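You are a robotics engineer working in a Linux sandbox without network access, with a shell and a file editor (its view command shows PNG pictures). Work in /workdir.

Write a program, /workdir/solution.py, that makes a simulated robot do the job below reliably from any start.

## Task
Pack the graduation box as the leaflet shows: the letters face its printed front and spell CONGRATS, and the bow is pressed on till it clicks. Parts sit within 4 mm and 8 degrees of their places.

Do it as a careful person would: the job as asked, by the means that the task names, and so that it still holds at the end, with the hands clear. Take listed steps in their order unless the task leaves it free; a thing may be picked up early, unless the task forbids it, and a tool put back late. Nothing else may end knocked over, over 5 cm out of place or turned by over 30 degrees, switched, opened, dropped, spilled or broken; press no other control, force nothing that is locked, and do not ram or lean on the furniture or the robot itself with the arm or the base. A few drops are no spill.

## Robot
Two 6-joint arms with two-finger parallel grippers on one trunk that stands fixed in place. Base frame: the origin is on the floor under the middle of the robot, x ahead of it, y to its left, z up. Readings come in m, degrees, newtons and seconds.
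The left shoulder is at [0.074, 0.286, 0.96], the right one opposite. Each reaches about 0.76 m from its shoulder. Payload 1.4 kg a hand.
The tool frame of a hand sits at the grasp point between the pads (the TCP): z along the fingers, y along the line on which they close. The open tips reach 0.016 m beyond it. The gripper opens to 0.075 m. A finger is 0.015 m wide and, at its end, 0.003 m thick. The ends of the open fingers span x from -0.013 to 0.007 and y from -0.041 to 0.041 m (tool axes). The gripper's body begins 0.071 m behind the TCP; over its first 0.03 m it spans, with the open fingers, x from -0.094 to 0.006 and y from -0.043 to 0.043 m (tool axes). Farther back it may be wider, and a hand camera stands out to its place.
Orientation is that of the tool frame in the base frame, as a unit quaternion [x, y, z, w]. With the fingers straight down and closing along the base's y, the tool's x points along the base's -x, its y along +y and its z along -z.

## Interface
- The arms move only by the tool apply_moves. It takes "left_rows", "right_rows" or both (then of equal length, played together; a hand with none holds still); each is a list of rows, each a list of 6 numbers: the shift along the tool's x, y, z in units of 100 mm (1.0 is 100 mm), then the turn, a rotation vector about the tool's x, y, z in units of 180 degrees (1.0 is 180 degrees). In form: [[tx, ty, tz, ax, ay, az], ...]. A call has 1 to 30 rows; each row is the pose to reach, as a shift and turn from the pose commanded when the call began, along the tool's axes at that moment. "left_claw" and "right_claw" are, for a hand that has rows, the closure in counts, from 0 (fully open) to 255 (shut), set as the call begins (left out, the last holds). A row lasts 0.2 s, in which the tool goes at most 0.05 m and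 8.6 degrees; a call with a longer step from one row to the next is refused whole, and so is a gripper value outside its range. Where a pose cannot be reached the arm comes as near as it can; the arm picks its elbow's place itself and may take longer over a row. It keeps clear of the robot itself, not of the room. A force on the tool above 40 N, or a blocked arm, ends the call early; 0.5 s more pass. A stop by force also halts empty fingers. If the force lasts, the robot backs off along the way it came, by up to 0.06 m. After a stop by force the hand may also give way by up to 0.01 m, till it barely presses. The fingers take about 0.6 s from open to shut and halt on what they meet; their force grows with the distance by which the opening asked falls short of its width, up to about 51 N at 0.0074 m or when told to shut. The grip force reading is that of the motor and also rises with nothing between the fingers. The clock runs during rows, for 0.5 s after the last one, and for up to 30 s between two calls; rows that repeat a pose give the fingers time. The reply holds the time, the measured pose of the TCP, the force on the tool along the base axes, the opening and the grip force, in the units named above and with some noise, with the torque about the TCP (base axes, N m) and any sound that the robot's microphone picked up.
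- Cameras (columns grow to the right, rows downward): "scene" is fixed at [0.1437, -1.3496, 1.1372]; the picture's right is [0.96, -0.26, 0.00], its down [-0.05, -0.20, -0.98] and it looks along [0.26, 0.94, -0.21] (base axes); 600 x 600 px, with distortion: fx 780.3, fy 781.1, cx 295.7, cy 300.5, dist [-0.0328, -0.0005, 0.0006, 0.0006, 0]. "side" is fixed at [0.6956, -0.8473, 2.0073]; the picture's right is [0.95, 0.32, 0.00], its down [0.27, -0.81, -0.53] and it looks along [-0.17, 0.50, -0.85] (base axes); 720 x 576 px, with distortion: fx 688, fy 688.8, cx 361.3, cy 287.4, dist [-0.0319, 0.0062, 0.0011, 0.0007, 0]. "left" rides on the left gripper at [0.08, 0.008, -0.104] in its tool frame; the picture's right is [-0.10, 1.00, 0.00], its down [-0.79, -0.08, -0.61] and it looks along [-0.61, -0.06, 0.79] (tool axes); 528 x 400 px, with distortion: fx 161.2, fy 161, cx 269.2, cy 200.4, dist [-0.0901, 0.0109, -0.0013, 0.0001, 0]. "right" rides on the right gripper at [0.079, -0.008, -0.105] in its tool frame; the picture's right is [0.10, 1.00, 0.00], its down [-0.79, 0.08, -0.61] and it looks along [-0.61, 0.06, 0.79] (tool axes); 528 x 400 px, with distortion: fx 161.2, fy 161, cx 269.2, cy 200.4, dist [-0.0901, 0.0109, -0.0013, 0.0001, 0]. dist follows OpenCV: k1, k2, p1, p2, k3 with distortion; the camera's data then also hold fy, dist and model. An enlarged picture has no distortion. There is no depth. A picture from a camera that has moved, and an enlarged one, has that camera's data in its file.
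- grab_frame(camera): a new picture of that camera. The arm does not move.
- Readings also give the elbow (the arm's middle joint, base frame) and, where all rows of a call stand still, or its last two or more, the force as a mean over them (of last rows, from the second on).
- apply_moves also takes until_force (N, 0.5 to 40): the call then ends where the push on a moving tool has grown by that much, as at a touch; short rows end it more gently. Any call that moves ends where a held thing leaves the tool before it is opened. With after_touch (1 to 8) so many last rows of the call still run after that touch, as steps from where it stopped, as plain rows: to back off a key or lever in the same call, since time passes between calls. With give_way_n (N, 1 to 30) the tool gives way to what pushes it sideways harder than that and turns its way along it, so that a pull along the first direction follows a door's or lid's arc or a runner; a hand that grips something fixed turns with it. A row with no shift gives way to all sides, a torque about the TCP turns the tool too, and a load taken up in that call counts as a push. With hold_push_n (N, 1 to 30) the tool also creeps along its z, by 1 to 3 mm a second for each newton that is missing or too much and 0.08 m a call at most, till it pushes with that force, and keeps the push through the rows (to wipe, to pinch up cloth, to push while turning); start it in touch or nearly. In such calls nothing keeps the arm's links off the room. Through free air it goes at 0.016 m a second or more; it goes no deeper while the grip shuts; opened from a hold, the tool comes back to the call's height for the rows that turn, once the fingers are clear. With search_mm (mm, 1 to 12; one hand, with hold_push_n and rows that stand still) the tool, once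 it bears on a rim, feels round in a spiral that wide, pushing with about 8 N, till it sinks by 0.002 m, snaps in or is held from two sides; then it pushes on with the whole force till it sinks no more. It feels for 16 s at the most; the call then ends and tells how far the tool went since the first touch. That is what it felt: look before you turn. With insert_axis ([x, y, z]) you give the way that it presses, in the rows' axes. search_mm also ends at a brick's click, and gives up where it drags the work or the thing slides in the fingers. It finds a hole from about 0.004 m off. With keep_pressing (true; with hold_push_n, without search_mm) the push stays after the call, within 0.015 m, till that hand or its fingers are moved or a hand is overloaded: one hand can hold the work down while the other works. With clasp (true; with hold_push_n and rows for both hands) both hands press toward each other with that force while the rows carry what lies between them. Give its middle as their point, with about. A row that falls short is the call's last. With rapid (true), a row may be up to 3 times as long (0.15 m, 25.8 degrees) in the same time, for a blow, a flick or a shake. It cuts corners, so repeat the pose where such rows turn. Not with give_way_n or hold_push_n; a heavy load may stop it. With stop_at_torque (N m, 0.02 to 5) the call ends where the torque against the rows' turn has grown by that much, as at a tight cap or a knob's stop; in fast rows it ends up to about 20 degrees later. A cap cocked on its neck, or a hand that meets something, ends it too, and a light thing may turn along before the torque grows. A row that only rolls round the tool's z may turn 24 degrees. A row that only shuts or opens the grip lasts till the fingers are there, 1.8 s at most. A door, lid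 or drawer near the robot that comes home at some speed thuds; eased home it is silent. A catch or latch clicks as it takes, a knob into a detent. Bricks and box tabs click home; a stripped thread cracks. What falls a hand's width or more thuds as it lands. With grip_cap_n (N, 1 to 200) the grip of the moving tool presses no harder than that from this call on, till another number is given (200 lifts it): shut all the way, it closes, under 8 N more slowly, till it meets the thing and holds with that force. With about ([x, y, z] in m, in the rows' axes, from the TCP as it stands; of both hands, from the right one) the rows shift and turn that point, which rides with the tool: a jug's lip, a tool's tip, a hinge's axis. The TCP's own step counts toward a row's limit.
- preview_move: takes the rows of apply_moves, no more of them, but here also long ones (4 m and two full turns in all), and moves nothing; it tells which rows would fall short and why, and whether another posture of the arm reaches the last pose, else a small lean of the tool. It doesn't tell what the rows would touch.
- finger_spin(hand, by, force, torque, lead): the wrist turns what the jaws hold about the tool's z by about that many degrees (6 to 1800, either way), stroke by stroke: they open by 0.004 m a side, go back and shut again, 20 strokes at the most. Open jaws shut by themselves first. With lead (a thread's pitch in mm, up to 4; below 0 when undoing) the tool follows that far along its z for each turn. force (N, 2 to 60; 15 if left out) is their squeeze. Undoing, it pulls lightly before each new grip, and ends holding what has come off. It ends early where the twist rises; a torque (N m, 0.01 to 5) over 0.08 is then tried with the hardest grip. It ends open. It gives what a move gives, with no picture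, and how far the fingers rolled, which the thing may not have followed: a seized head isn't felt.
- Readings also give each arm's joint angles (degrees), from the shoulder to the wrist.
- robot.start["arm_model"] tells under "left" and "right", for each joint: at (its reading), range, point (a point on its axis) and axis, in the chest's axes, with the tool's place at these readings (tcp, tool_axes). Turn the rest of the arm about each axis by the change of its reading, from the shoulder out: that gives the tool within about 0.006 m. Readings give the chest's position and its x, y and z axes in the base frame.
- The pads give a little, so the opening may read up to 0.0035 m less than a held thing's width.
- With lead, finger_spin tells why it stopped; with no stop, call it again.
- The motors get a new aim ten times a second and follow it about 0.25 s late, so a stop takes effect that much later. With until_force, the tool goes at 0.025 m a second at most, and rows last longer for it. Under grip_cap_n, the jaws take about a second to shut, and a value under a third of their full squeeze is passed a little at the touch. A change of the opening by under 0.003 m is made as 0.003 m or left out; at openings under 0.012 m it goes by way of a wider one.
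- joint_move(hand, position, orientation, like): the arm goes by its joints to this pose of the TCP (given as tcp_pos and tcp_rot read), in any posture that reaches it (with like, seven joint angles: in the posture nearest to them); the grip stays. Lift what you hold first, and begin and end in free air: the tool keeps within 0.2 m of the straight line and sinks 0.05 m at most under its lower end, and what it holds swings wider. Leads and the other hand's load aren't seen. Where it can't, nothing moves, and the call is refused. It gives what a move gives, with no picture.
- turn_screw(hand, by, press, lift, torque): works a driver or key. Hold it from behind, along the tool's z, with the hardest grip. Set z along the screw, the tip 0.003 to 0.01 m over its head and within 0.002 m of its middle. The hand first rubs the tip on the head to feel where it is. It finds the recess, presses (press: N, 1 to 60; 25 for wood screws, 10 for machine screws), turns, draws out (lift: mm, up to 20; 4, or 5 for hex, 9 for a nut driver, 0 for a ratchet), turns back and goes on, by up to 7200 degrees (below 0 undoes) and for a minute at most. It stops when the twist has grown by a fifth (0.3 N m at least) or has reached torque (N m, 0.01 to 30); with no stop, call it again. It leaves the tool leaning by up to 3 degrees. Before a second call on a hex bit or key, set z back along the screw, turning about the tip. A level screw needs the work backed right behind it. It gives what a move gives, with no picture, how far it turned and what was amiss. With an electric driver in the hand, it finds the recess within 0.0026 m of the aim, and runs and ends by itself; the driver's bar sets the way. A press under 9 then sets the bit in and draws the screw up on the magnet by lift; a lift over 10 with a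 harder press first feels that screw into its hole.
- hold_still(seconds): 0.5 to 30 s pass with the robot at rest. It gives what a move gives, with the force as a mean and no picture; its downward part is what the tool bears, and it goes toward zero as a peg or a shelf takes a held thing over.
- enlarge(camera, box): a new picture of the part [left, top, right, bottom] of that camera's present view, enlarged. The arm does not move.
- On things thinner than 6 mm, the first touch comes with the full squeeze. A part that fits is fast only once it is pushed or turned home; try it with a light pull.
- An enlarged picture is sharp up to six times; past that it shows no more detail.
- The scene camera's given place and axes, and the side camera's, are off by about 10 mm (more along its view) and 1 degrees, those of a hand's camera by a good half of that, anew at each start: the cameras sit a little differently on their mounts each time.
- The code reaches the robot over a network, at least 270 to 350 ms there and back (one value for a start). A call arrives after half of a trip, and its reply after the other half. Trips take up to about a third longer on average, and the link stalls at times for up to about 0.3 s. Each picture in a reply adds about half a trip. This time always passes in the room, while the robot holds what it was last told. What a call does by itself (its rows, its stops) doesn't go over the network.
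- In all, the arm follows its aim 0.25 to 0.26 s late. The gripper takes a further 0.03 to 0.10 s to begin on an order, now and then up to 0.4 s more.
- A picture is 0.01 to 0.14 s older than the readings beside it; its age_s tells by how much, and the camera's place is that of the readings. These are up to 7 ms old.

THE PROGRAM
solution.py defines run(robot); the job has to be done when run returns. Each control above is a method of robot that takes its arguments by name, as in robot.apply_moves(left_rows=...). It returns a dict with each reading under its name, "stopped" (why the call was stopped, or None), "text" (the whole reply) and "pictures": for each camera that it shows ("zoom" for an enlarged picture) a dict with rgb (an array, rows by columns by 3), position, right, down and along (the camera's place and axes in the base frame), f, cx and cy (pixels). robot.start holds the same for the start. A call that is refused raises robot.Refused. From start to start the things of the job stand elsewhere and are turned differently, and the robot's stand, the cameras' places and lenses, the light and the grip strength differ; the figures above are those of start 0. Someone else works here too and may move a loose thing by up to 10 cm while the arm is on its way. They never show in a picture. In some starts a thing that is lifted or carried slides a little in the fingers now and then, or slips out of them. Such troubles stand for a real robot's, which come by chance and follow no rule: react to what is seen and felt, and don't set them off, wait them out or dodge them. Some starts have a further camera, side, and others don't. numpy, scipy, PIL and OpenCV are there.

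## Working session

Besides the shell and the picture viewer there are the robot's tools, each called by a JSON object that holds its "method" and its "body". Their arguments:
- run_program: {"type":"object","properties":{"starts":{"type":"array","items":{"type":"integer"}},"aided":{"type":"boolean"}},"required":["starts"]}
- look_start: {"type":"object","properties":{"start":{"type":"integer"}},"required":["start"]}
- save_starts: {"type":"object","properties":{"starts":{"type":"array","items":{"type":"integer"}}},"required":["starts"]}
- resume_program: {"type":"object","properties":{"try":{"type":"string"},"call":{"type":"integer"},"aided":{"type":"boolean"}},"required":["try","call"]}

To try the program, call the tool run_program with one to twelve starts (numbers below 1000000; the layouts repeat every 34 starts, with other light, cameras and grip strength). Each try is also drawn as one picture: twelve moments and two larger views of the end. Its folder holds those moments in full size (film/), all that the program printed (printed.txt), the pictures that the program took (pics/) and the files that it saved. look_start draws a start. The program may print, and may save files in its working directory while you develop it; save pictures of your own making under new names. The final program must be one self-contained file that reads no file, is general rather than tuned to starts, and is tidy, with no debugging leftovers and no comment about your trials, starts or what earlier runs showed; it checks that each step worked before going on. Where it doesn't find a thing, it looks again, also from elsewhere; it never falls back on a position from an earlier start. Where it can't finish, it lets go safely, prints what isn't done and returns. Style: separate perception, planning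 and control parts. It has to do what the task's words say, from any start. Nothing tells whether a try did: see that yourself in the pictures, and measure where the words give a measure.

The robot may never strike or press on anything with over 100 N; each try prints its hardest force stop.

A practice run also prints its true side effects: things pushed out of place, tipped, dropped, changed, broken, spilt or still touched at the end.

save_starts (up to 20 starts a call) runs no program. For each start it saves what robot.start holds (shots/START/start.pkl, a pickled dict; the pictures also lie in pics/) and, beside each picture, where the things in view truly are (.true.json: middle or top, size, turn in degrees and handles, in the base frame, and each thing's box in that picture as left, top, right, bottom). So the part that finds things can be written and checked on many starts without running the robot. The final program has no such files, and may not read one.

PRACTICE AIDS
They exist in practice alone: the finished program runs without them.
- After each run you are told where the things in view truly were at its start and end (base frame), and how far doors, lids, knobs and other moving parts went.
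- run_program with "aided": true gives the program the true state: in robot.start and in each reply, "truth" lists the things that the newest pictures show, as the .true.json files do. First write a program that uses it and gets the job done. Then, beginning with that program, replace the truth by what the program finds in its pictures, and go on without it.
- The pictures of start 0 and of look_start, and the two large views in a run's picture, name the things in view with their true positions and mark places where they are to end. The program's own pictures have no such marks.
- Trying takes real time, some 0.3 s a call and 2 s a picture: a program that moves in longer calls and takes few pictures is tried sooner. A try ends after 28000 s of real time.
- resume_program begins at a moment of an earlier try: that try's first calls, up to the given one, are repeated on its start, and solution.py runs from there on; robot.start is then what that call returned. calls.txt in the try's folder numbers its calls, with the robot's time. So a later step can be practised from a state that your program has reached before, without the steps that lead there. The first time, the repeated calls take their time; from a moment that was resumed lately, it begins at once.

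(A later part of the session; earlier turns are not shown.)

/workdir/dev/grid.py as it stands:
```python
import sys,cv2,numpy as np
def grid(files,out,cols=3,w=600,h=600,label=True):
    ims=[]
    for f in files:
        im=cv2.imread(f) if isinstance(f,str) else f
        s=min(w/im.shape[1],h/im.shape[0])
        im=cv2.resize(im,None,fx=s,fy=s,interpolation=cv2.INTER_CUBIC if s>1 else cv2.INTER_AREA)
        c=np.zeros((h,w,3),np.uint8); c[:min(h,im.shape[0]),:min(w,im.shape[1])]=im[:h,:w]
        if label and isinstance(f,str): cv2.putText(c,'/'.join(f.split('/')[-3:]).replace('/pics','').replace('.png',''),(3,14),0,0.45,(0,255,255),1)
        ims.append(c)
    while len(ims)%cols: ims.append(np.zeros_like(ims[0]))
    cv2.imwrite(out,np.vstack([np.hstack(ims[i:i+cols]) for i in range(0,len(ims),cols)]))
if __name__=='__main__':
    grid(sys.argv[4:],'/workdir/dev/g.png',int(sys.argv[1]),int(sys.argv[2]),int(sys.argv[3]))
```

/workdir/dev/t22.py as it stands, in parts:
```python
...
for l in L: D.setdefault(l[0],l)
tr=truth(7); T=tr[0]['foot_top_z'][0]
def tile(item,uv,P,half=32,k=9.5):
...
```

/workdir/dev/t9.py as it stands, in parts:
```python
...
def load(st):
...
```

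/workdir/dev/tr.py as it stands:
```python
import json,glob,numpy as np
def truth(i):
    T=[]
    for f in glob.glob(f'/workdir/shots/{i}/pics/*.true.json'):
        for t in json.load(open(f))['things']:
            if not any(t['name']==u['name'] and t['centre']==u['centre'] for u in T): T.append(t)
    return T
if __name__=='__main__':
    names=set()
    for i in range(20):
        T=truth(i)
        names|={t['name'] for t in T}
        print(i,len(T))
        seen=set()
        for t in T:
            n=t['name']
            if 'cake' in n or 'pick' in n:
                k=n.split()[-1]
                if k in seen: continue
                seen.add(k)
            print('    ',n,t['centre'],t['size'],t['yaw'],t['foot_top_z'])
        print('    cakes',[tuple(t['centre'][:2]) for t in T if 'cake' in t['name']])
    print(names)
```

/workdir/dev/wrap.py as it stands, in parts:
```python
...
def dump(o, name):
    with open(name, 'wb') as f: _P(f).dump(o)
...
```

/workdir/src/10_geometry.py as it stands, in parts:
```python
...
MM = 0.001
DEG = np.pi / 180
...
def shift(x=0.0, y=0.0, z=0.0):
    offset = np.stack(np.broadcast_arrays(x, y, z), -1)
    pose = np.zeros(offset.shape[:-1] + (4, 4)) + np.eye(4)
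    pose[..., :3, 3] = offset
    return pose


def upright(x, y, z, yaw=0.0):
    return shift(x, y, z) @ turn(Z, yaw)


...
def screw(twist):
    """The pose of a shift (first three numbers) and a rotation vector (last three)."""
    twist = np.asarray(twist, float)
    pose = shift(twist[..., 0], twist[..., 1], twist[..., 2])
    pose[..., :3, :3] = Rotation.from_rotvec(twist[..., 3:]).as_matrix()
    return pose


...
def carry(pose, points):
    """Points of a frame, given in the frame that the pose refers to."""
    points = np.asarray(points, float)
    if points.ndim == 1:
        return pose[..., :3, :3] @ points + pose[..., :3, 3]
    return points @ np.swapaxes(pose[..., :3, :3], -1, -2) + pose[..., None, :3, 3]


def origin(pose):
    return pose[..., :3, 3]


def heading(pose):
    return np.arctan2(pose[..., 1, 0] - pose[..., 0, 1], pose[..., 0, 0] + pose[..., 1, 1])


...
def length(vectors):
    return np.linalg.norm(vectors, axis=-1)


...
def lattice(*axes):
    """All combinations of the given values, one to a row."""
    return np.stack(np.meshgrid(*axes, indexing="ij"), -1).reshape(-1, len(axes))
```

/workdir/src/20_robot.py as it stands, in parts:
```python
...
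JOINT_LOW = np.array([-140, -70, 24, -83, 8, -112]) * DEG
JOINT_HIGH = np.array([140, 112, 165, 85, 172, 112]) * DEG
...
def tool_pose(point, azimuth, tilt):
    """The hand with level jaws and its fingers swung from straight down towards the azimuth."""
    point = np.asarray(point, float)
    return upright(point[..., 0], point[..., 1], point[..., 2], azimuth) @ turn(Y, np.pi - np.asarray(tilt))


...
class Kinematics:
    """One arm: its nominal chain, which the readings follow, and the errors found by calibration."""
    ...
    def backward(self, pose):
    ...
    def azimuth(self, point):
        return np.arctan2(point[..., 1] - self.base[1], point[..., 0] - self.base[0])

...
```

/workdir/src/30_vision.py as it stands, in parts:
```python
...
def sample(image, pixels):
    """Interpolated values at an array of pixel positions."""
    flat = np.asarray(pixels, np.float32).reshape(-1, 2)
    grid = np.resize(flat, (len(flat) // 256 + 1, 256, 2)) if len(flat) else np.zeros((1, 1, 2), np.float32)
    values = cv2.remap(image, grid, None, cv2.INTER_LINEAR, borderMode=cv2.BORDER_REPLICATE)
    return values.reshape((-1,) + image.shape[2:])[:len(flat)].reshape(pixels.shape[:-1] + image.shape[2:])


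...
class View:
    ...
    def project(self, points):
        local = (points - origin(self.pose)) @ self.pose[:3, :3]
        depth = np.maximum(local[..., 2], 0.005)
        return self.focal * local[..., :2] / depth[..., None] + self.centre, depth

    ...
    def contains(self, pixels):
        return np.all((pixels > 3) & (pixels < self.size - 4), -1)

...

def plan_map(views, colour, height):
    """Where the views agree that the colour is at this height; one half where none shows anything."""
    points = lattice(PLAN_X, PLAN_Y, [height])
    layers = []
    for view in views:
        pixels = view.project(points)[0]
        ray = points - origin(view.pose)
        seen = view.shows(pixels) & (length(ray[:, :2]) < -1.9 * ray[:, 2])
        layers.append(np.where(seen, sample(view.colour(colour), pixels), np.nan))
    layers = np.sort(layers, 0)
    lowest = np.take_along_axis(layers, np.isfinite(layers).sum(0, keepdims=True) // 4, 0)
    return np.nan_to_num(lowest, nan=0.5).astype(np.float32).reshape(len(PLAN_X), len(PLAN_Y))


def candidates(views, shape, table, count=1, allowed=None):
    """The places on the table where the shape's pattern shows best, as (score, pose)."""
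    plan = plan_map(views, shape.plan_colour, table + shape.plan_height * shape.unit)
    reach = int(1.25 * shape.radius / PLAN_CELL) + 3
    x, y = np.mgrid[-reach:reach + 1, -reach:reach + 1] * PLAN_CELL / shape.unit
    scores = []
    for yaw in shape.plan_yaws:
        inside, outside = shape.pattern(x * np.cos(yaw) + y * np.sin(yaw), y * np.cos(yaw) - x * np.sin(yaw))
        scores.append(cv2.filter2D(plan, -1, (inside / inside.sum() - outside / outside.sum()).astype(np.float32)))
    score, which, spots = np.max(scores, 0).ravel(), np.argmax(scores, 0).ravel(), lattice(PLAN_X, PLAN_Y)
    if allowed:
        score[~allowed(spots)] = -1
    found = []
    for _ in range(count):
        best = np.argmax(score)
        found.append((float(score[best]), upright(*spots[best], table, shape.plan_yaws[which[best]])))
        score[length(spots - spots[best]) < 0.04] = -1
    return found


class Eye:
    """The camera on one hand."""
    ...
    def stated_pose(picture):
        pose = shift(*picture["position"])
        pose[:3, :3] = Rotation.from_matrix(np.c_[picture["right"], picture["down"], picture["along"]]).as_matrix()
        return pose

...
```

View /workdir/dev/g.png

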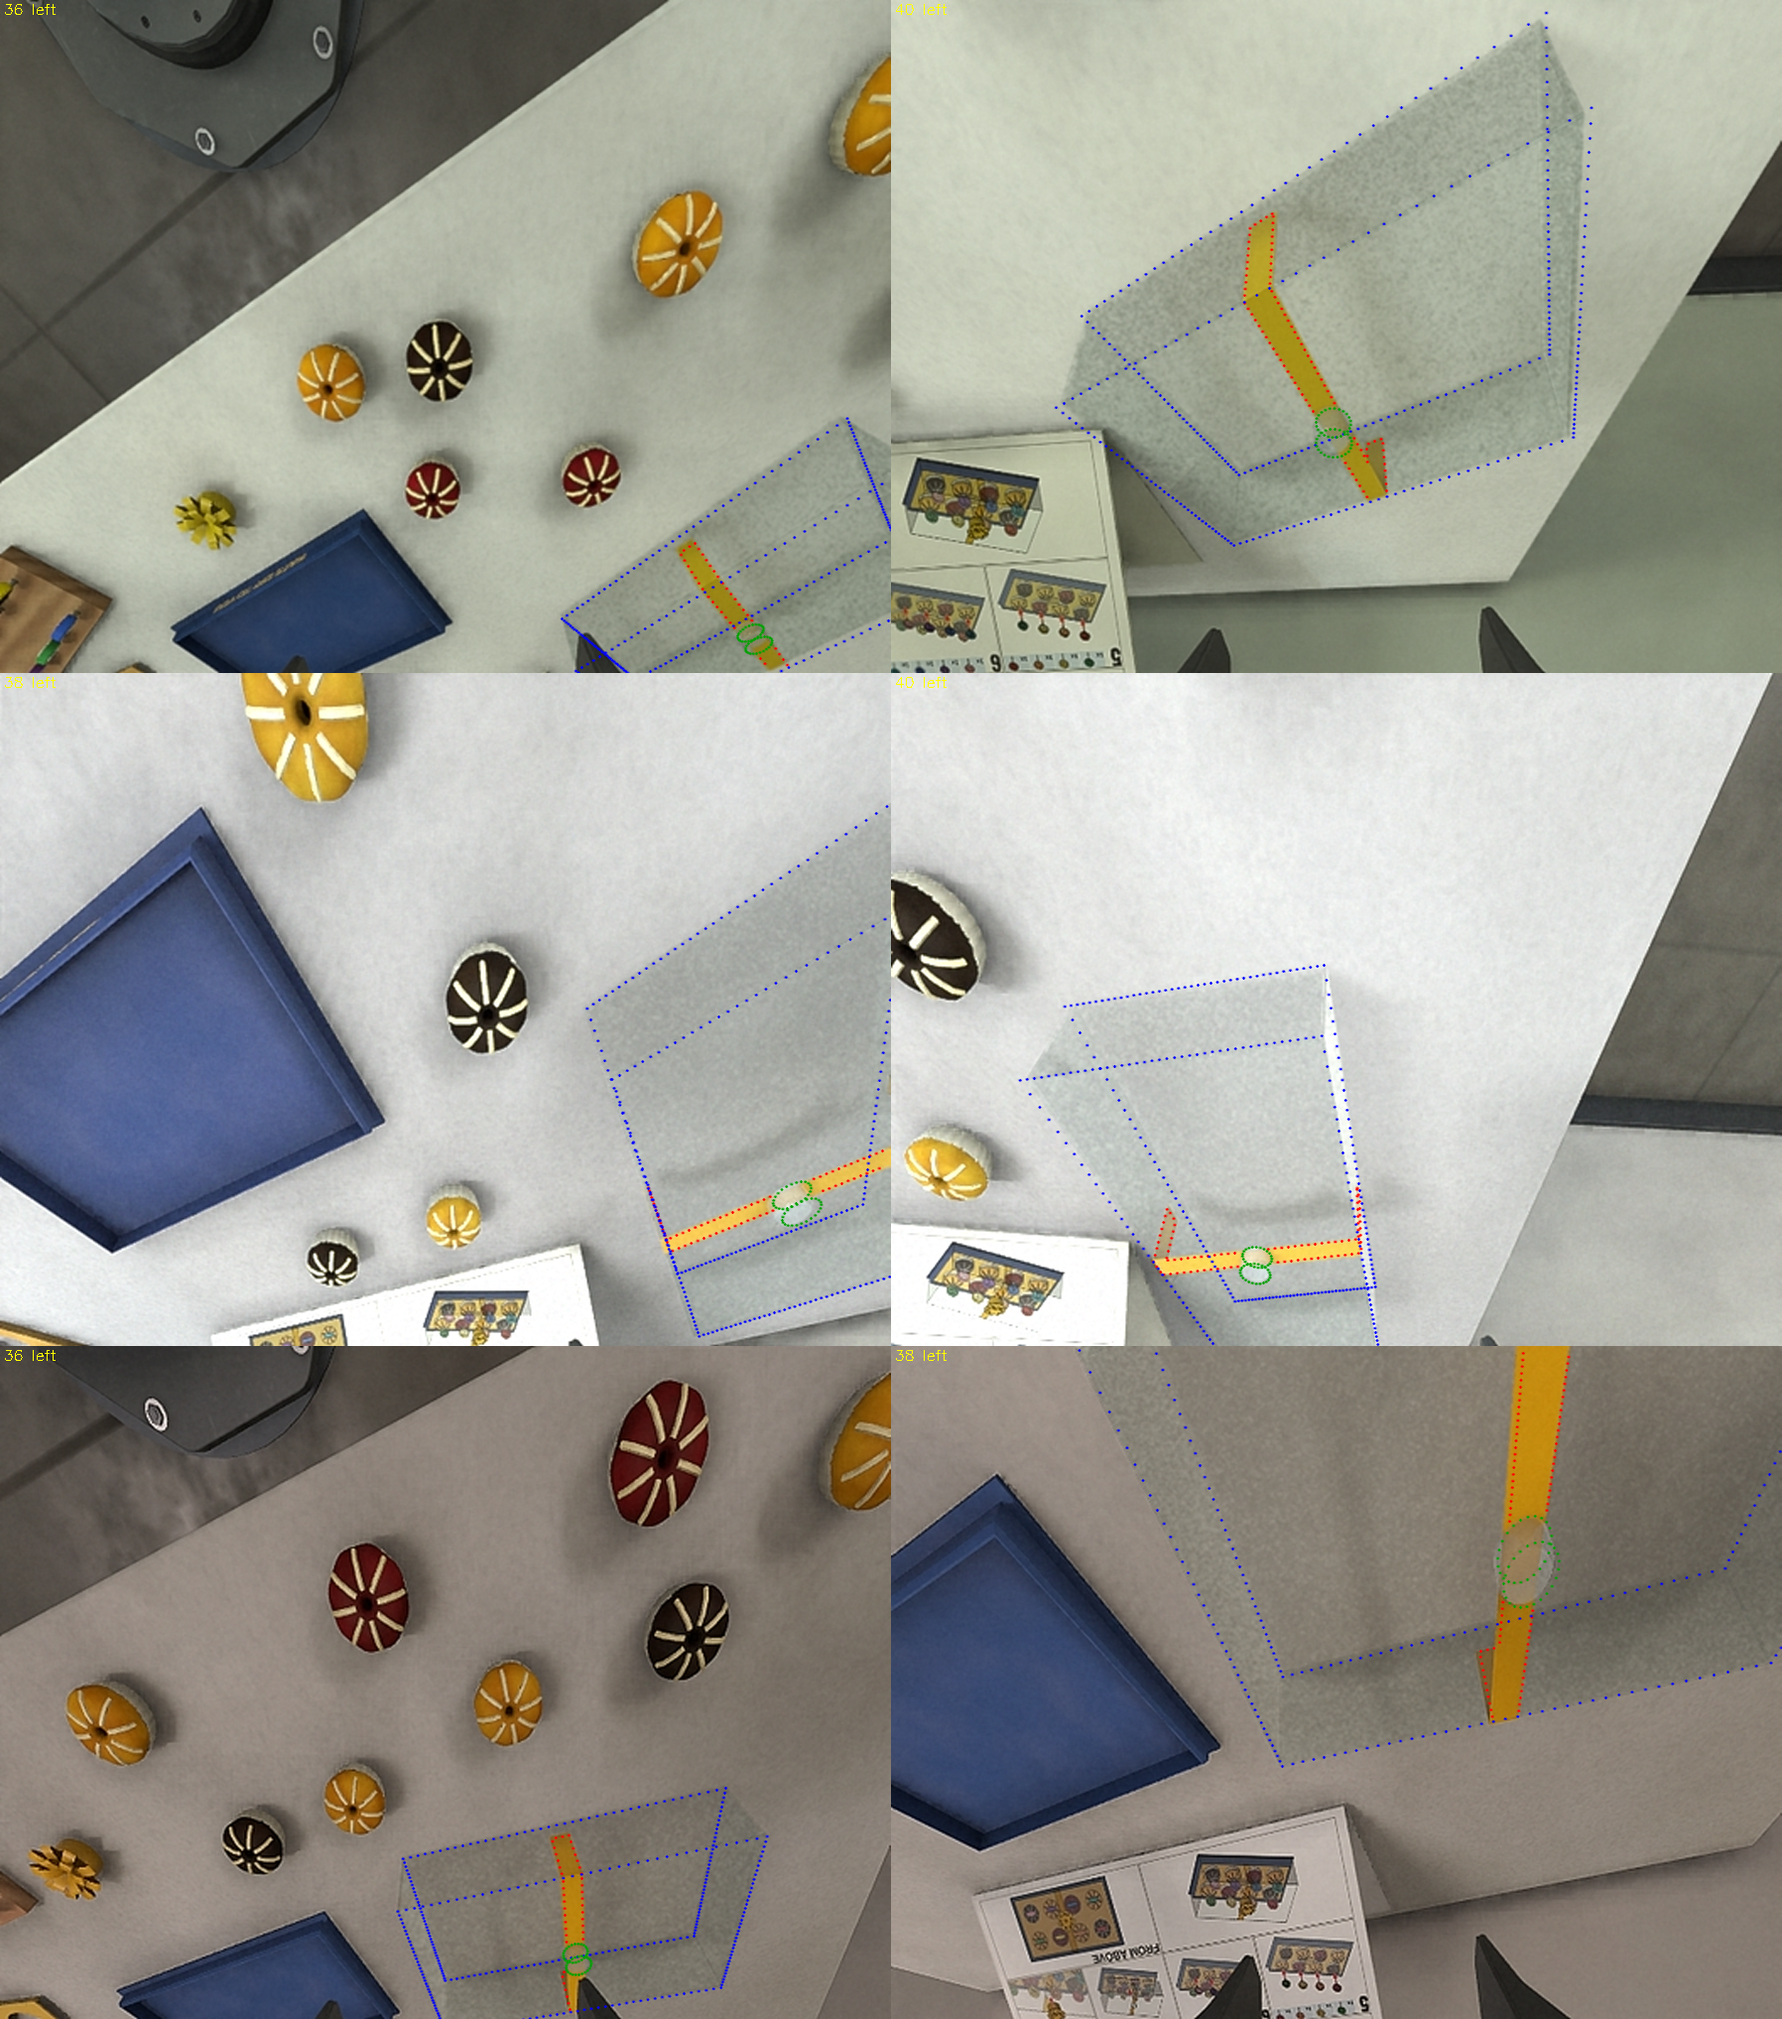

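```bash
cd /workdir/dev && cat > t25.py <<'EOF'
from off import *
T=0.738; M={s:Kinematics(s,[0,0,.96]) for s in ('left','right')}
tilts=np.arange(0,61,2)*DEG
def need(m,P,az,bend=45):
    poses=tool_pose(P,az,tilts)@shift(.003,0,-.008); q=m.backward(poses)
    ok=(np.minimum(q-JOINT_LOW,JOINT_HIGH-q).min(-1)>5*DEG)&(q[:,2]>bend*DEG)
    return tilts[ok][0]/DEG if ok.any() else 99
for yaw in (-110,-90,-75,-60):
    print('yaw',yaw,' pick-tilt/cake-tilt(left);  y=',np.arange(-.12,.1,.04).round(2))
    for x in (.42,.46,.5,.54,.58,.62):
        row=[]
        for y in np.arange(-.12,.1,.04):
            B=upright(x,y,T,yaw*DEG); S=carry(B,np.c_[np.array(SLOTS)*.97*MM,np.zeros(8)])
            a=max(need(M['right'],s+[0,0,.062],(yaw+90)*DEG) for s in S)
            b=max(need(M['left'],s+[0,0,.028],M['left'].azimuth(s)) for s in S)
            row.append('%2d/%2d'%(a,b))
        print('  x',x,'  '.join(row))
print('max tilt possible in the rack / near')
for r in (.2,.24,.28,.32,.36,.4):
    P=np.array([.06+r,-.3,T+.04]); poses=tool_pose(P,0,tilts); q=M['right'].backward(poses)
    ok=(np.minimum(q-JOINT_LOW,JOINT_HIGH-q).min(-1)>4*DEG); q2=M['right'].backward(shift(z=.1)@poses); ok2=(np.minimum(q2-JOINT_LOW,JOINT_HIGH-q2).min(-1)>4*DEG)
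    print(r,tilts[ok][[0,-1]]/DEG,tilts[ok2][[0,-1]]/DEG)
for st in range(20):
    t=truth(st); print(st,t[0]['centre'][:2],t[0]['yaw'],'rack',np.mean([k['centre'][:2] for k in t[10:]],0).round(2),'ins',t[1]['centre'][:2],t[1]['yaw'],'r %.2f'%np.hypot(t[1]['centre'][0]-.06,t[1]['centre'][1]+.3),'far cake %.2f'%max(min(np.hypot(k['centre'][0]-.06,k['centre'][1]-s) for s in (.3,-.3)) for k in t[2:10]))
EOF
python3 t25.py
```

```text
yaw -110  pick-tilt/cake-tilt(left);  y= [-0.12 -0.08 -0.04  0.    0.04  0.08]
  x 0.42  4/36  12/29  22/22  38/16  99/ 8  99/ 2
  x 0.46 16/42  24/36  36/28  52/22  99/16  99/10
  x 0.5 28/50  36/42  48/34  99/28  99/22  99/16
  x 0.54 40/58  48/50  99/42  99/36  99/29  99/24
  x 0.58 52/99  99/58  99/50  99/44  99/38  99/32
  x 0.62 99/99  99/99  99/59  99/52  99/46  99/40
yaw -90  pick-tilt/cake-tilt(left);  y= [-0.12 -0.08 -0.04  0.    0.04  0.08]
  x 0.42  2/40   8/32  16/26  24/20  36/14  50/ 8
  x 0.46 10/48  16/40  24/32  34/26  44/20  58/14
  x 0.5 20/56  26/46  32/40  42/34  52/28  99/22
  x 0.54 28/99  34/56  42/48  50/40  99/34  99/29
  x 0.58 38/99  44/99  50/58  59/50  99/44  99/38
  x 0.62 46/99  54/99  99/99  99/59  99/54  99/48
yaw -75  pick-tilt/cake-tilt(left);  y= [-0.12 -0.08 -0.04  0.    0.04  0.08]
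  x 0.42  0/42   4/34  12/28  18/22  28/16  38/10
  x 0.46  6/50  12/42  18/34  26/28  34/22  44/18
  x 0.5 14/58  20/50  26/42  32/36  40/29  50/24
  x 0.54 22/99  28/58  34/50  40/44  48/38  58/32
  x 0.58 29/99  36/99  42/99  48/54  58/46  99/42
  x 0.62 38/99  44/99  50/99  58/99  99/58  99/52
yaw -60  pick-tilt/cake-tilt(left);  y= [-0.12 -0.08 -0.04  0.    0.04  0.08]
  x 0.42  0/42   0/34   6/28  14/22  22/16  29/10
  x 0.46  6/50   8/42  14/34  20/28  28/24  34/18
  x 0.5 14/58  16/50  20/42  26/36  34/32  42/26
  x 0.54 24/99  26/59  28/52  34/46  40/40  48/34
  x 0.58 34/99  36/99  38/99  40/56  48/50  56/44
  x 0.62 44/99  46/99  48/99  50/99  56/59  99/54
max tilt possible in the rack / near
0.2 [ 0. 20.] [ 0. 38.]
0.24 [ 0. 30.] [ 0. 44.]
0.28 [ 0. 38.] [ 0. 50.]
0.32 [ 0. 48.] [ 0. 56.]
0.36 [ 0. 60.] [ 0. 60.]
0.4 [ 0. 60.] [ 0. 60.]
0 [0.523, -0.017] -85.0 rack [ 0.46 -0.35] ins [0.718, -0.397] 85.0 r 0.67 far cake 0.67
1 [0.504, 0.026] -91.0 rack [ 0.48 -0.28] ins [0.62, -0.343] 89.0 r 0.56 far cake 0.63
2 [0.634, -0.003] 73.0 rack [ 0.46 -0.26] ins [0.733, -0.425] 22.0 r 0.68 far cake 0.57
3 [0.538, -0.024] -86.0 rack [ 0.41 -0.3 ] ins [0.673, -0.426] -149.0 r 0.63 far cake 0.69
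4 [0.499, -0.105] -97.0 rack [ 0.34 -0.34] ins [0.615, -0.511] 60.0 r 0.59 far cake 0.61
5 [0.631, 0.033] -80.0 rack [ 0.5  -0.23] ins [0.727, -0.306] 148.0 r 0.67 far cake 0.68
6 [0.589, -0.055] -111.0 rack [ 0.37 -0.32] ins [0.619, -0.407] 10.0 r 0.57 far cake 0.55
7 [0.636, -0.09] 93.0 rack [ 0.42 -0.3 ] ins [0.586, -0.448] 79.0 r 0.55 far cake 0.49
8 [0.585, -0.077] -97.0 rack [ 0.42 -0.36] ins [0.67, -0.402] 97.0 r 0.62 far cake 0.48
9 [0.588, 0.105] -88.0 rack [ 0.48 -0.19] ins [0.752, -0.272] -59.0 r 0.69 far cake 0.71
10 [0.601, -0.027] -112.0 rack [ 0.45 -0.31] ins [0.724, -0.341] 163.0 r 0.67 far cake 0.58
11 [0.597, -0.038] -79.0 rack [ 0.38 -0.29] ins [0.698, -0.374] 3.0 r 0.64 far cake 0.50
12 [0.423, -0.09] -93.0 rack [ 0.3  -0.41] ins [0.598, -0.406] -8.0 r 0.55 far cake 0.56
13 [0.441, -0.05] -87.0 rack [ 0.31 -0.3 ] ins [0.515, -0.44] -52.0 r 0.48 far cake 0.59
14 [0.543, -0.024] -93.0 rack [ 0.41 -0.3 ] ins [0.727, -0.397] -22.0 r 0.67 far cake 0.51
15 [0.586, 0.038] -88.0 rack [ 0.51 -0.31] ins [0.778, -0.282] -6.0 r 0.72 far cake 0.68
16 [0.583, 0.023] -82.0 rack [ 0.43 -0.28] ins [0.646, -0.3] 57.0 r 0.59 far cake 0.43
17 [0.606, 0.0] -78.0 rack [ 0.51 -0.28] ins [0.67, -0.336] -82.0 r 0.61 far cake 0.71
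18 [0.517, -0.081] 107.0 rack [ 0.35 -0.35] ins [0.599, -0.416] -119.0 r 0.55 far cake 0.42
19 [0.607, 0.054] -88.0 rack [ 0.5  -0.23] ins [0.655, -0.239] -86.0 r 0.60 far cake 0.54
```

```bash
cd /workdir/dev && cat > t26.py <<'EOF'
from off import *
import pickle,json
src=open('/workdir/src/30_vision.py').read(); exec(src[src.index('def plan_map'):src.index('def candidates')].replace('-1.9 *','-9 *'))
class V(View):
    def __init__(s,p):
        K=np.array([[p['f'],0,p['cx']],[0,p.get('fy',p['f']),p['cy']],[0,0,1]]); K2=K.copy(); K2[1,1]=K2[0,0]
        im=cv2.undistort(np.asarray(p['rgb']),K,np.array(p['dist']),None,K2); s.raw=im[...,::-1].copy(); s.im=im.astype(np.float32)
        s.focal=p['f']; s.centre=np.array([p['cx'],p['cy']]); s.size=np.array(im.shape[1::-1]); s.pose=Eye.stated_pose(p); s.colours={}; s.call=0; s.side=''
    def shows(s,px): return s.contains(px)
out={}
for st in range(20):
    S=pickle.load(open('/workdir/shots/%d/start.pkl'%st,'rb')); tr=truth(st); T=tr[0]['foot_top_z'][0]; sc=tr[0]['size'][0]/.278
    cam='side' if 'side' in S['pictures'] else 'scene'; v=V(S['pictures'][cam])
    j=json.load(open(glob.glob('/workdir/shots/%d/pics/*%s.true.json'%(st,cam))[0])); j=j if isinstance(j,list) else j.get('things',j)
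    P=np.array([t['centre'] for t in j if 'cake' in t['name'] or 'pick' in t['name']]); U=np.array([[(t['box'][0]+t['box'][2])/2,(t['box'][1]+t['box'][3])/2] for t in j if 'cake' in t['name'] or 'pick' in t['name']])
    p0=v.pose
    def res(x): v.pose=p0@screw(x); return np.r_[(v.project(P)[0]-U).ravel(),x/[.01,.01,.02,.02,.02,.02]]
    res(least_squares(res,np.zeros(6),loss='soft_l1').x)
    b=np.array(tr[0]['centre']); w=np.median(sample(v.im,v.project(lattice(b[0]+np.arange(-.15,.15,.01),b[1]+np.arange(-.5,.5,.01),[T]))[0]),0); v.rgb=v.im/w
    s_,p=candidates([v],Lid(sc),T,1,lambda s:(s[:,1]>b[1]+.2)&(s[:,0]>b[0]-.05)&(s[:,1]<b[1]+.55)&(s[:,0]<b[0]+.3))[0]
    xy=np.array([k['centre'][:2] for k in tr[2:10]])
    s2,q=candidates([v],Bow(sc),T,1,lambda s:(length(s[:,None]-xy).min(1)>.04)&(abs(s[:,0]-b[0]+.16)<.06)&(abs(s[:,1]-b[1]+.03)<.17))[0]
    print(st,cam,'%.2f'%s_,origin(p)[:2],round(heading(p)/DEG),'r %.3f'%length(origin(p)[:2]-[.06,.3]),' bow %.2f'%s2,origin(q)[:2]); out[st]=(p,q)
pickle.dump(out,open('lids.pkl','wb'))
EOF
python3 t26.py
```

```text
0 side 0.87 [0.559 0.433] 108 r 0.516  bow 0.94 [ 0.328 -0.017]
1 side 0.86 [0.721 0.28 ] 177 r 0.661  bow 0.97 [ 0.355 -0.038]Traceback (most recent call last):
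  File "/workdir/dev/t26.py", line 15, in <module>
    P=np.array([t['centre'] for t in j if 'cake' in t['name'] or 'pick' in t['name']]); U=np.array([[(t['box'][0]+t['box'][2])/2,(t['box'][1]+t['box'][3])/2] for t in j if 'cake' in t['name'] or 'pick' in t['name']])
                                                                                                      ~^^^^^^^
KeyError: 'box'
```

```bash
cd /workdir && ls . src dev runs && wc -l src/*.py && cat src/00*.py src/10_geometry.py src/20_robot.py
```

```text
.:
__pycache__
build.sh
dev
pics
runs
shots
solution.py
src
start0

dev:
a1.py
a2.py
a3.py
base0.py
cal.pkl
e1.py
e2.py
e3.py
e4.py
e5.py
e6.py
e7.py
e8.py
e9.py
fit0.py
g.png
g1.png
g1.py
g2.png
g2.py
g3.py
g4.py
g5.py
grid.py
kin0.py
m_scene0.png
m_scene1.png
m_side0.png
m_side1.png
mont.py
off.py
prep.py
runs.py
sweep.pkl
t1.py
t10.py
t11.py
t12.py
t13.py
t14.py
t15.py
t16.py
t17.py
t18.py
t19.py
t2.py
t20.py
t21.py
t22.py
t23.py
t24.py
t25.py
t26.py
t3.py
t4.py
t5.py
t6.py
t7.py
t8.py
t9.py
tr.py
wrap.py
x1.py
x2.py
x3.py
x4.py
x5.py

runs:
002_start0
003_start5
004_start2
004_start5
004_start7
004_start9
005_start0
006_start12
007_start12
007_start13
008_start5
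009_start12
009_start5
010_start12
011_start12
012_start12
013_start12
014_start46
014_start47
015_start46
015_start47
016_start12
016_start5
017_start0
017_start15
017_start17
017_start2
017_start4
017_start9
018_start15
018_start17
019_start0
019_start17
020_start0
021_start1
021_start15
021_start17
021_start7
022_start14
022_start15
022_start17
022_start3
023_start3
023_start7

src:
10_geometry.py
20_robot.py
25_shapes.py
30_vision.py
40_calibration.py
50_planning.py
60_control.py
70_job.py
  109 src/10_geometry.py
  125 src/20_robot.py
  233 src/25_shapes.py
  299 src/30_vision.py
  108 src/40_calibration.py
   52 src/50_planning.py
  154 src/60_control.py
   44 src/70_job.py
 1124 total
"""Packs the graduation cake box: insert, cakes, letter picks, lid and bow."""
import itertools
from dataclasses import dataclass

import cv2
import numpy as np
from scipy.optimize import least_squares
from scipy.spatial.transform import Rotation

MM = 0.001
DEG = np.pi / 180
X, Y, Z = range(3)


class Trouble(Exception):
    """A step did not work as planned."""


# ======================================================================================
# Geometry. Poses are 4 x 4 matrices, or stacks of them.
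# ======================================================================================

def turn(axis, angle):
    angle = np.asarray(angle, float)
    pose = np.zeros(angle.shape + (4, 4)) + np.eye(4)
    i, j = (axis + 1) % 3, (axis + 2) % 3
    pose[..., i, i] = pose[..., j, j] = np.cos(angle)
    pose[..., j, i], pose[..., i, j] = np.sin(angle), -np.sin(angle)
    return pose


def shift(x=0.0, y=0.0, z=0.0):
    offset = np.stack(np.broadcast_arrays(x, y, z), -1)
    pose = np.zeros(offset.shape[:-1] + (4, 4)) + np.eye(4)
    pose[..., :3, 3] = offset
    return pose


def upright(x, y, z, yaw=0.0):
    return shift(x, y, z) @ turn(Z, yaw)


def inverse(pose):
    return np.linalg.inv(pose)


def screw(twist):
    """The pose of a shift (first three numbers) and a rotation vector (last three)."""
    twist = np.asarray(twist, float)
    pose = shift(twist[..., 0], twist[..., 1], twist[..., 2])
    pose[..., :3, :3] = Rotation.from_rotvec(twist[..., 3:]).as_matrix()
    return pose


def unscrew(pose):
    return np.concatenate([pose[..., :3, 3], Rotation.from_matrix(pose[..., :3, :3]).as_rotvec()], -1)


def carry(pose, points):
    """Points of a frame, given in the frame that the pose refers to."""
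    points = np.asarray(points, float)
    if points.ndim == 1:
        return pose[..., :3, :3] @ points + pose[..., :3, 3]
    return points @ np.swapaxes(pose[..., :3, :3], -1, -2) + pose[..., None, :3, 3]


def origin(pose):
    return pose[..., :3, 3]


def heading(pose):
    return np.arctan2(pose[..., 1, 0] - pose[..., 0, 1], pose[..., 0, 0] + pose[..., 1, 1])


def lean(pose):
    return np.arccos(np.clip(pose[..., 2, 2], -1, 1))


def wrap(angle, period=2 * np.pi):
    return (angle + period / 2) % period - period / 2


def length(vectors):
    return np.linalg.norm(vectors, axis=-1)


def apart(a, b):
    """Horizontal distance of two poses."""
    return length(origin(a)[..., :2] - origin(b)[..., :2])


def ramp(value, low, high):
    return np.clip((value - low) / (high - low), 0, 1)


def rectangle(half_x, half_y, z, per_side=1):
    corners = np.array([[1, 1], [-1, 1], [-1, -1], [1, -1], [1, 1]]) * [half_x, half_y]
    flat = np.concatenate([np.linspace(a, b, per_side, endpoint=False) for a, b in zip(corners, corners[1:])])
    return np.c_[flat, np.full(len(flat), z)]


def circle(radius, z, x=0.0, y=0.0, count=24):
    angle = np.arange(count) * 2 * np.pi / count
    return np.c_[x + radius * np.cos(angle), y + radius * np.sin(angle), np.full(count, z)]


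def lattice(*axes):
    """All combinations of the given values, one to a row."""
    return np.stack(np.meshgrid(*axes, indexing="ij"), -1).reshape(-1, len(axes))


# ======================================================================================
# The robot's model
# ======================================================================================

JOINT_LOW = np.array([-140, -70, 24, -83, 8, -112]) * DEG
JOINT_HIGH = np.array([140, 112, 165, 85, 172, 112]) * DEG
UPPER_ARM, FOREARM, FOREARM_OFFSET, WRIST_LINK = 0.264, 0.245, 0.06, 0.074
SHOULDER_OUT = 0.02
FLANGE_TO_TCP = np.array([0.044, 0.0, 0.1663])
FULL_GAP = 0.075

# Sections of a finger in the tool frame (mm): z, x of its back, x of its front, inner y, outer y.
FINGER = np.array([[16, 6, -5, 0, 2.8], [14, 6, -7.3, 0, 3.2], [8, 6, -12.5, 0, 4.25], [0, 6, -19.5, 0.1, 5.7],
                   [-10, 6, -28.4, 0.8, 7.35], [-25, 6.4, -41.5, 1.7, 13.3], [-42, 6.4, -59.2, 2.9, 20.6]]) * MM


def finger_solids(gap):
    """Both fingers as convex pieces."""
    solids = []
    for side in (1, -1):
        sections = [lattice([back, front], side * (gap / 2 + np.array([inner, outer])), [z])
                    for z, back, front, inner, outer in FINGER]
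        solids += [np.r_[a, b] for a, b in zip(sections, sections[1:])]
    return solids


def tool_pose(point, azimuth, tilt):
    """The hand with level jaws and its fingers swung from straight down towards the azimuth."""
    point = np.asarray(point, float)
    return upright(point[..., 0], point[..., 1], point[..., 2], azimuth) @ turn(Y, np.pi - np.asarray(tilt))


def gravity_load(joints):
    """Torque of the arm's own weight on the shoulder and the elbow."""
    forearm = joints[..., 1] + joints[..., 2]
    elbow = 1.48 * np.sin(forearm + joints[..., 3]) + 4.76 * np.sin(forearm) - 1.34 * np.cos(forearm)
    return np.stack([elbow + 8.0 * np.sin(joints[..., 1]), elbow], -1)


class Kinematics:
    """One arm: its nominal chain, which the readings follow, and the errors found by calibration."""

    MOST_DRIFT = 0.15
    PLAY_WIDTH = np.array([0.25, 3, 3, 1.5, 0.7, 0.7]) * DEG
    BACKLASH = np.array([0.18, 0.22, 0.06, 0.08, 0.18, 0.08]) * DEG

    def __init__(self, side, chest):
        self.sign = 1 if side == "right" else -1
        self.base = np.asarray(chest) + [0.06, -0.3 * self.sign, 0.0]
        self.offsets = np.zeros(6)
        self.flex = np.zeros(2)
        self.drift = np.zeros(6)
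        self.backlash = self.BACKLASH
        self.stance = np.eye(4)
        self.mount = np.eye(4)
        self.camera_in_hand = np.eye(4)

    def forward(self, joints):
        q = np.moveaxis(np.asarray(joints), -1, 0)
        return (shift(*self.base) @ turn(Z, self.sign * q[0]) @ shift(SHOULDER_OUT) @ turn(Y, q[1])
                @ shift(z=UPPER_ARM) @ turn(Y, q[2]) @ shift(-FOREARM_OFFSET, 0, FOREARM) @ turn(Y, q[3])
                @ shift(z=WRIST_LINK) @ turn(X, self.sign * (q[4] - np.pi / 2)) @ turn(Z, self.sign * q[5])
                @ shift(*FLANGE_TO_TCP))

    def backward(self, pose):
        wrist = carry(pose, -FLANGE_TO_TCP) - self.base
        azimuth = np.arctan2(wrist[..., 1], wrist[..., 0])
        local = turn(Z, -azimuth) @ pose
        pitch = np.arctan2(local[..., 0, 2], local[..., 2, 2]) % (2 * np.pi)
        swing = -np.arcsin(np.clip(local[..., 1, 2], -1, 1))
        roll = np.arctan2(local[..., 1, 0], local[..., 1, 1])
        out = length(wrist[..., :2]) - SHOULDER_OUT - WRIST_LINK * np.sin(pitch)
        up = wrist[..., 2] - WRIST_LINK * np.cos(pitch)
        lower = np.hypot(FOREARM_OFFSET, FOREARM)
        bend = np.arccos(np.clip((out ** 2 + up ** 2 - UPPER_ARM ** 2 - lower ** 2) / (2 * UPPER_ARM * lower), -1, 1))
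        shoulder = np.arctan2(out, up) - np.arctan2(lower * np.sin(bend), UPPER_ARM + lower * np.cos(bend))
        elbow = bend + np.arctan2(FOREARM_OFFSET, FOREARM)
        return np.stack([self.sign * azimuth, shoulder, elbow, pitch - shoulder - elbow,
                         np.pi / 2 + self.sign * swing, self.sign * roll], -1)

    def play(self, lag):
        """How far the links trail the motors, for the lag of the motors behind their commands."""
        return -self.backlash * np.tanh(lag / self.PLAY_WIDTH)

    def error(self, joints):
        """True minus read joint angles: offsets, sag, and a drift of the hand that the joints make up to a limit."""
        small, pose = 1e-4, self.forward(joints)
        pose[..., :3, :3] = Rotation.from_rotvec(small * self.drift[3:]).as_matrix() @ pose[..., :3, :3]
        pose[..., :3, 3] += small * self.drift[:3]
        drift = wrap(self.backward(pose) - joints) / small
        error = self.offsets + drift / np.maximum(1, np.abs(drift).max(-1, keepdims=True) / self.MOST_DRIFT)
        error[..., 1:3] += self.flex * gravity_load(joints)
        return error

    def camera(self, joints):
        return self.stance @ self.forward(joints + self.error(joints)) @ self.mount

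    def hand(self, joints):
        """Where the fingers truly are at these joint angles."""
        return self.camera(joints) @ inverse(self.camera_in_hand)

    def joints(self, hand, rounds=8):
        """The joint angles that put the fingers there; outside the limits if it is out of reach."""
        true = self.backward(inverse(self.stance) @ hand @ (self.camera_in_hand @ inverse(self.mount)))
        joints = true - self.offsets
        for _ in range(rounds):
            joints = true - self.error(np.clip(joints, JOINT_LOW, JOINT_HIGH))
        joints[..., 2] = np.where(true[..., 2] < JOINT_LOW[2] - 3 * DEG, true[..., 2], joints[..., 2])
        return joints

    def margin(self, hand):
        """Angle to the nearest joint limit; negative out of reach."""
        joints = self.joints(hand, 2)
        return np.minimum(joints - JOINT_LOW, JOINT_HIGH - joints).min(-1)

    def azimuth(self, point):
        return np.arctan2(point[..., 1] - self.base[1], point[..., 0] - self.base[0])

    def jacobian(self, joints, point):
        """Motion of a point of the hand, and turn of the hand, for each joint (base axes)."""
        step = 1e-4
        here, there = self.hand(joints), self.hand(joints + step * np.eye(6))
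        return np.c_[carry(there, point) - carry(here, point), unscrew(there @ inverse(here))[:, 3:]].T / stepcat: 'src/00*.py': No such file or directory
```

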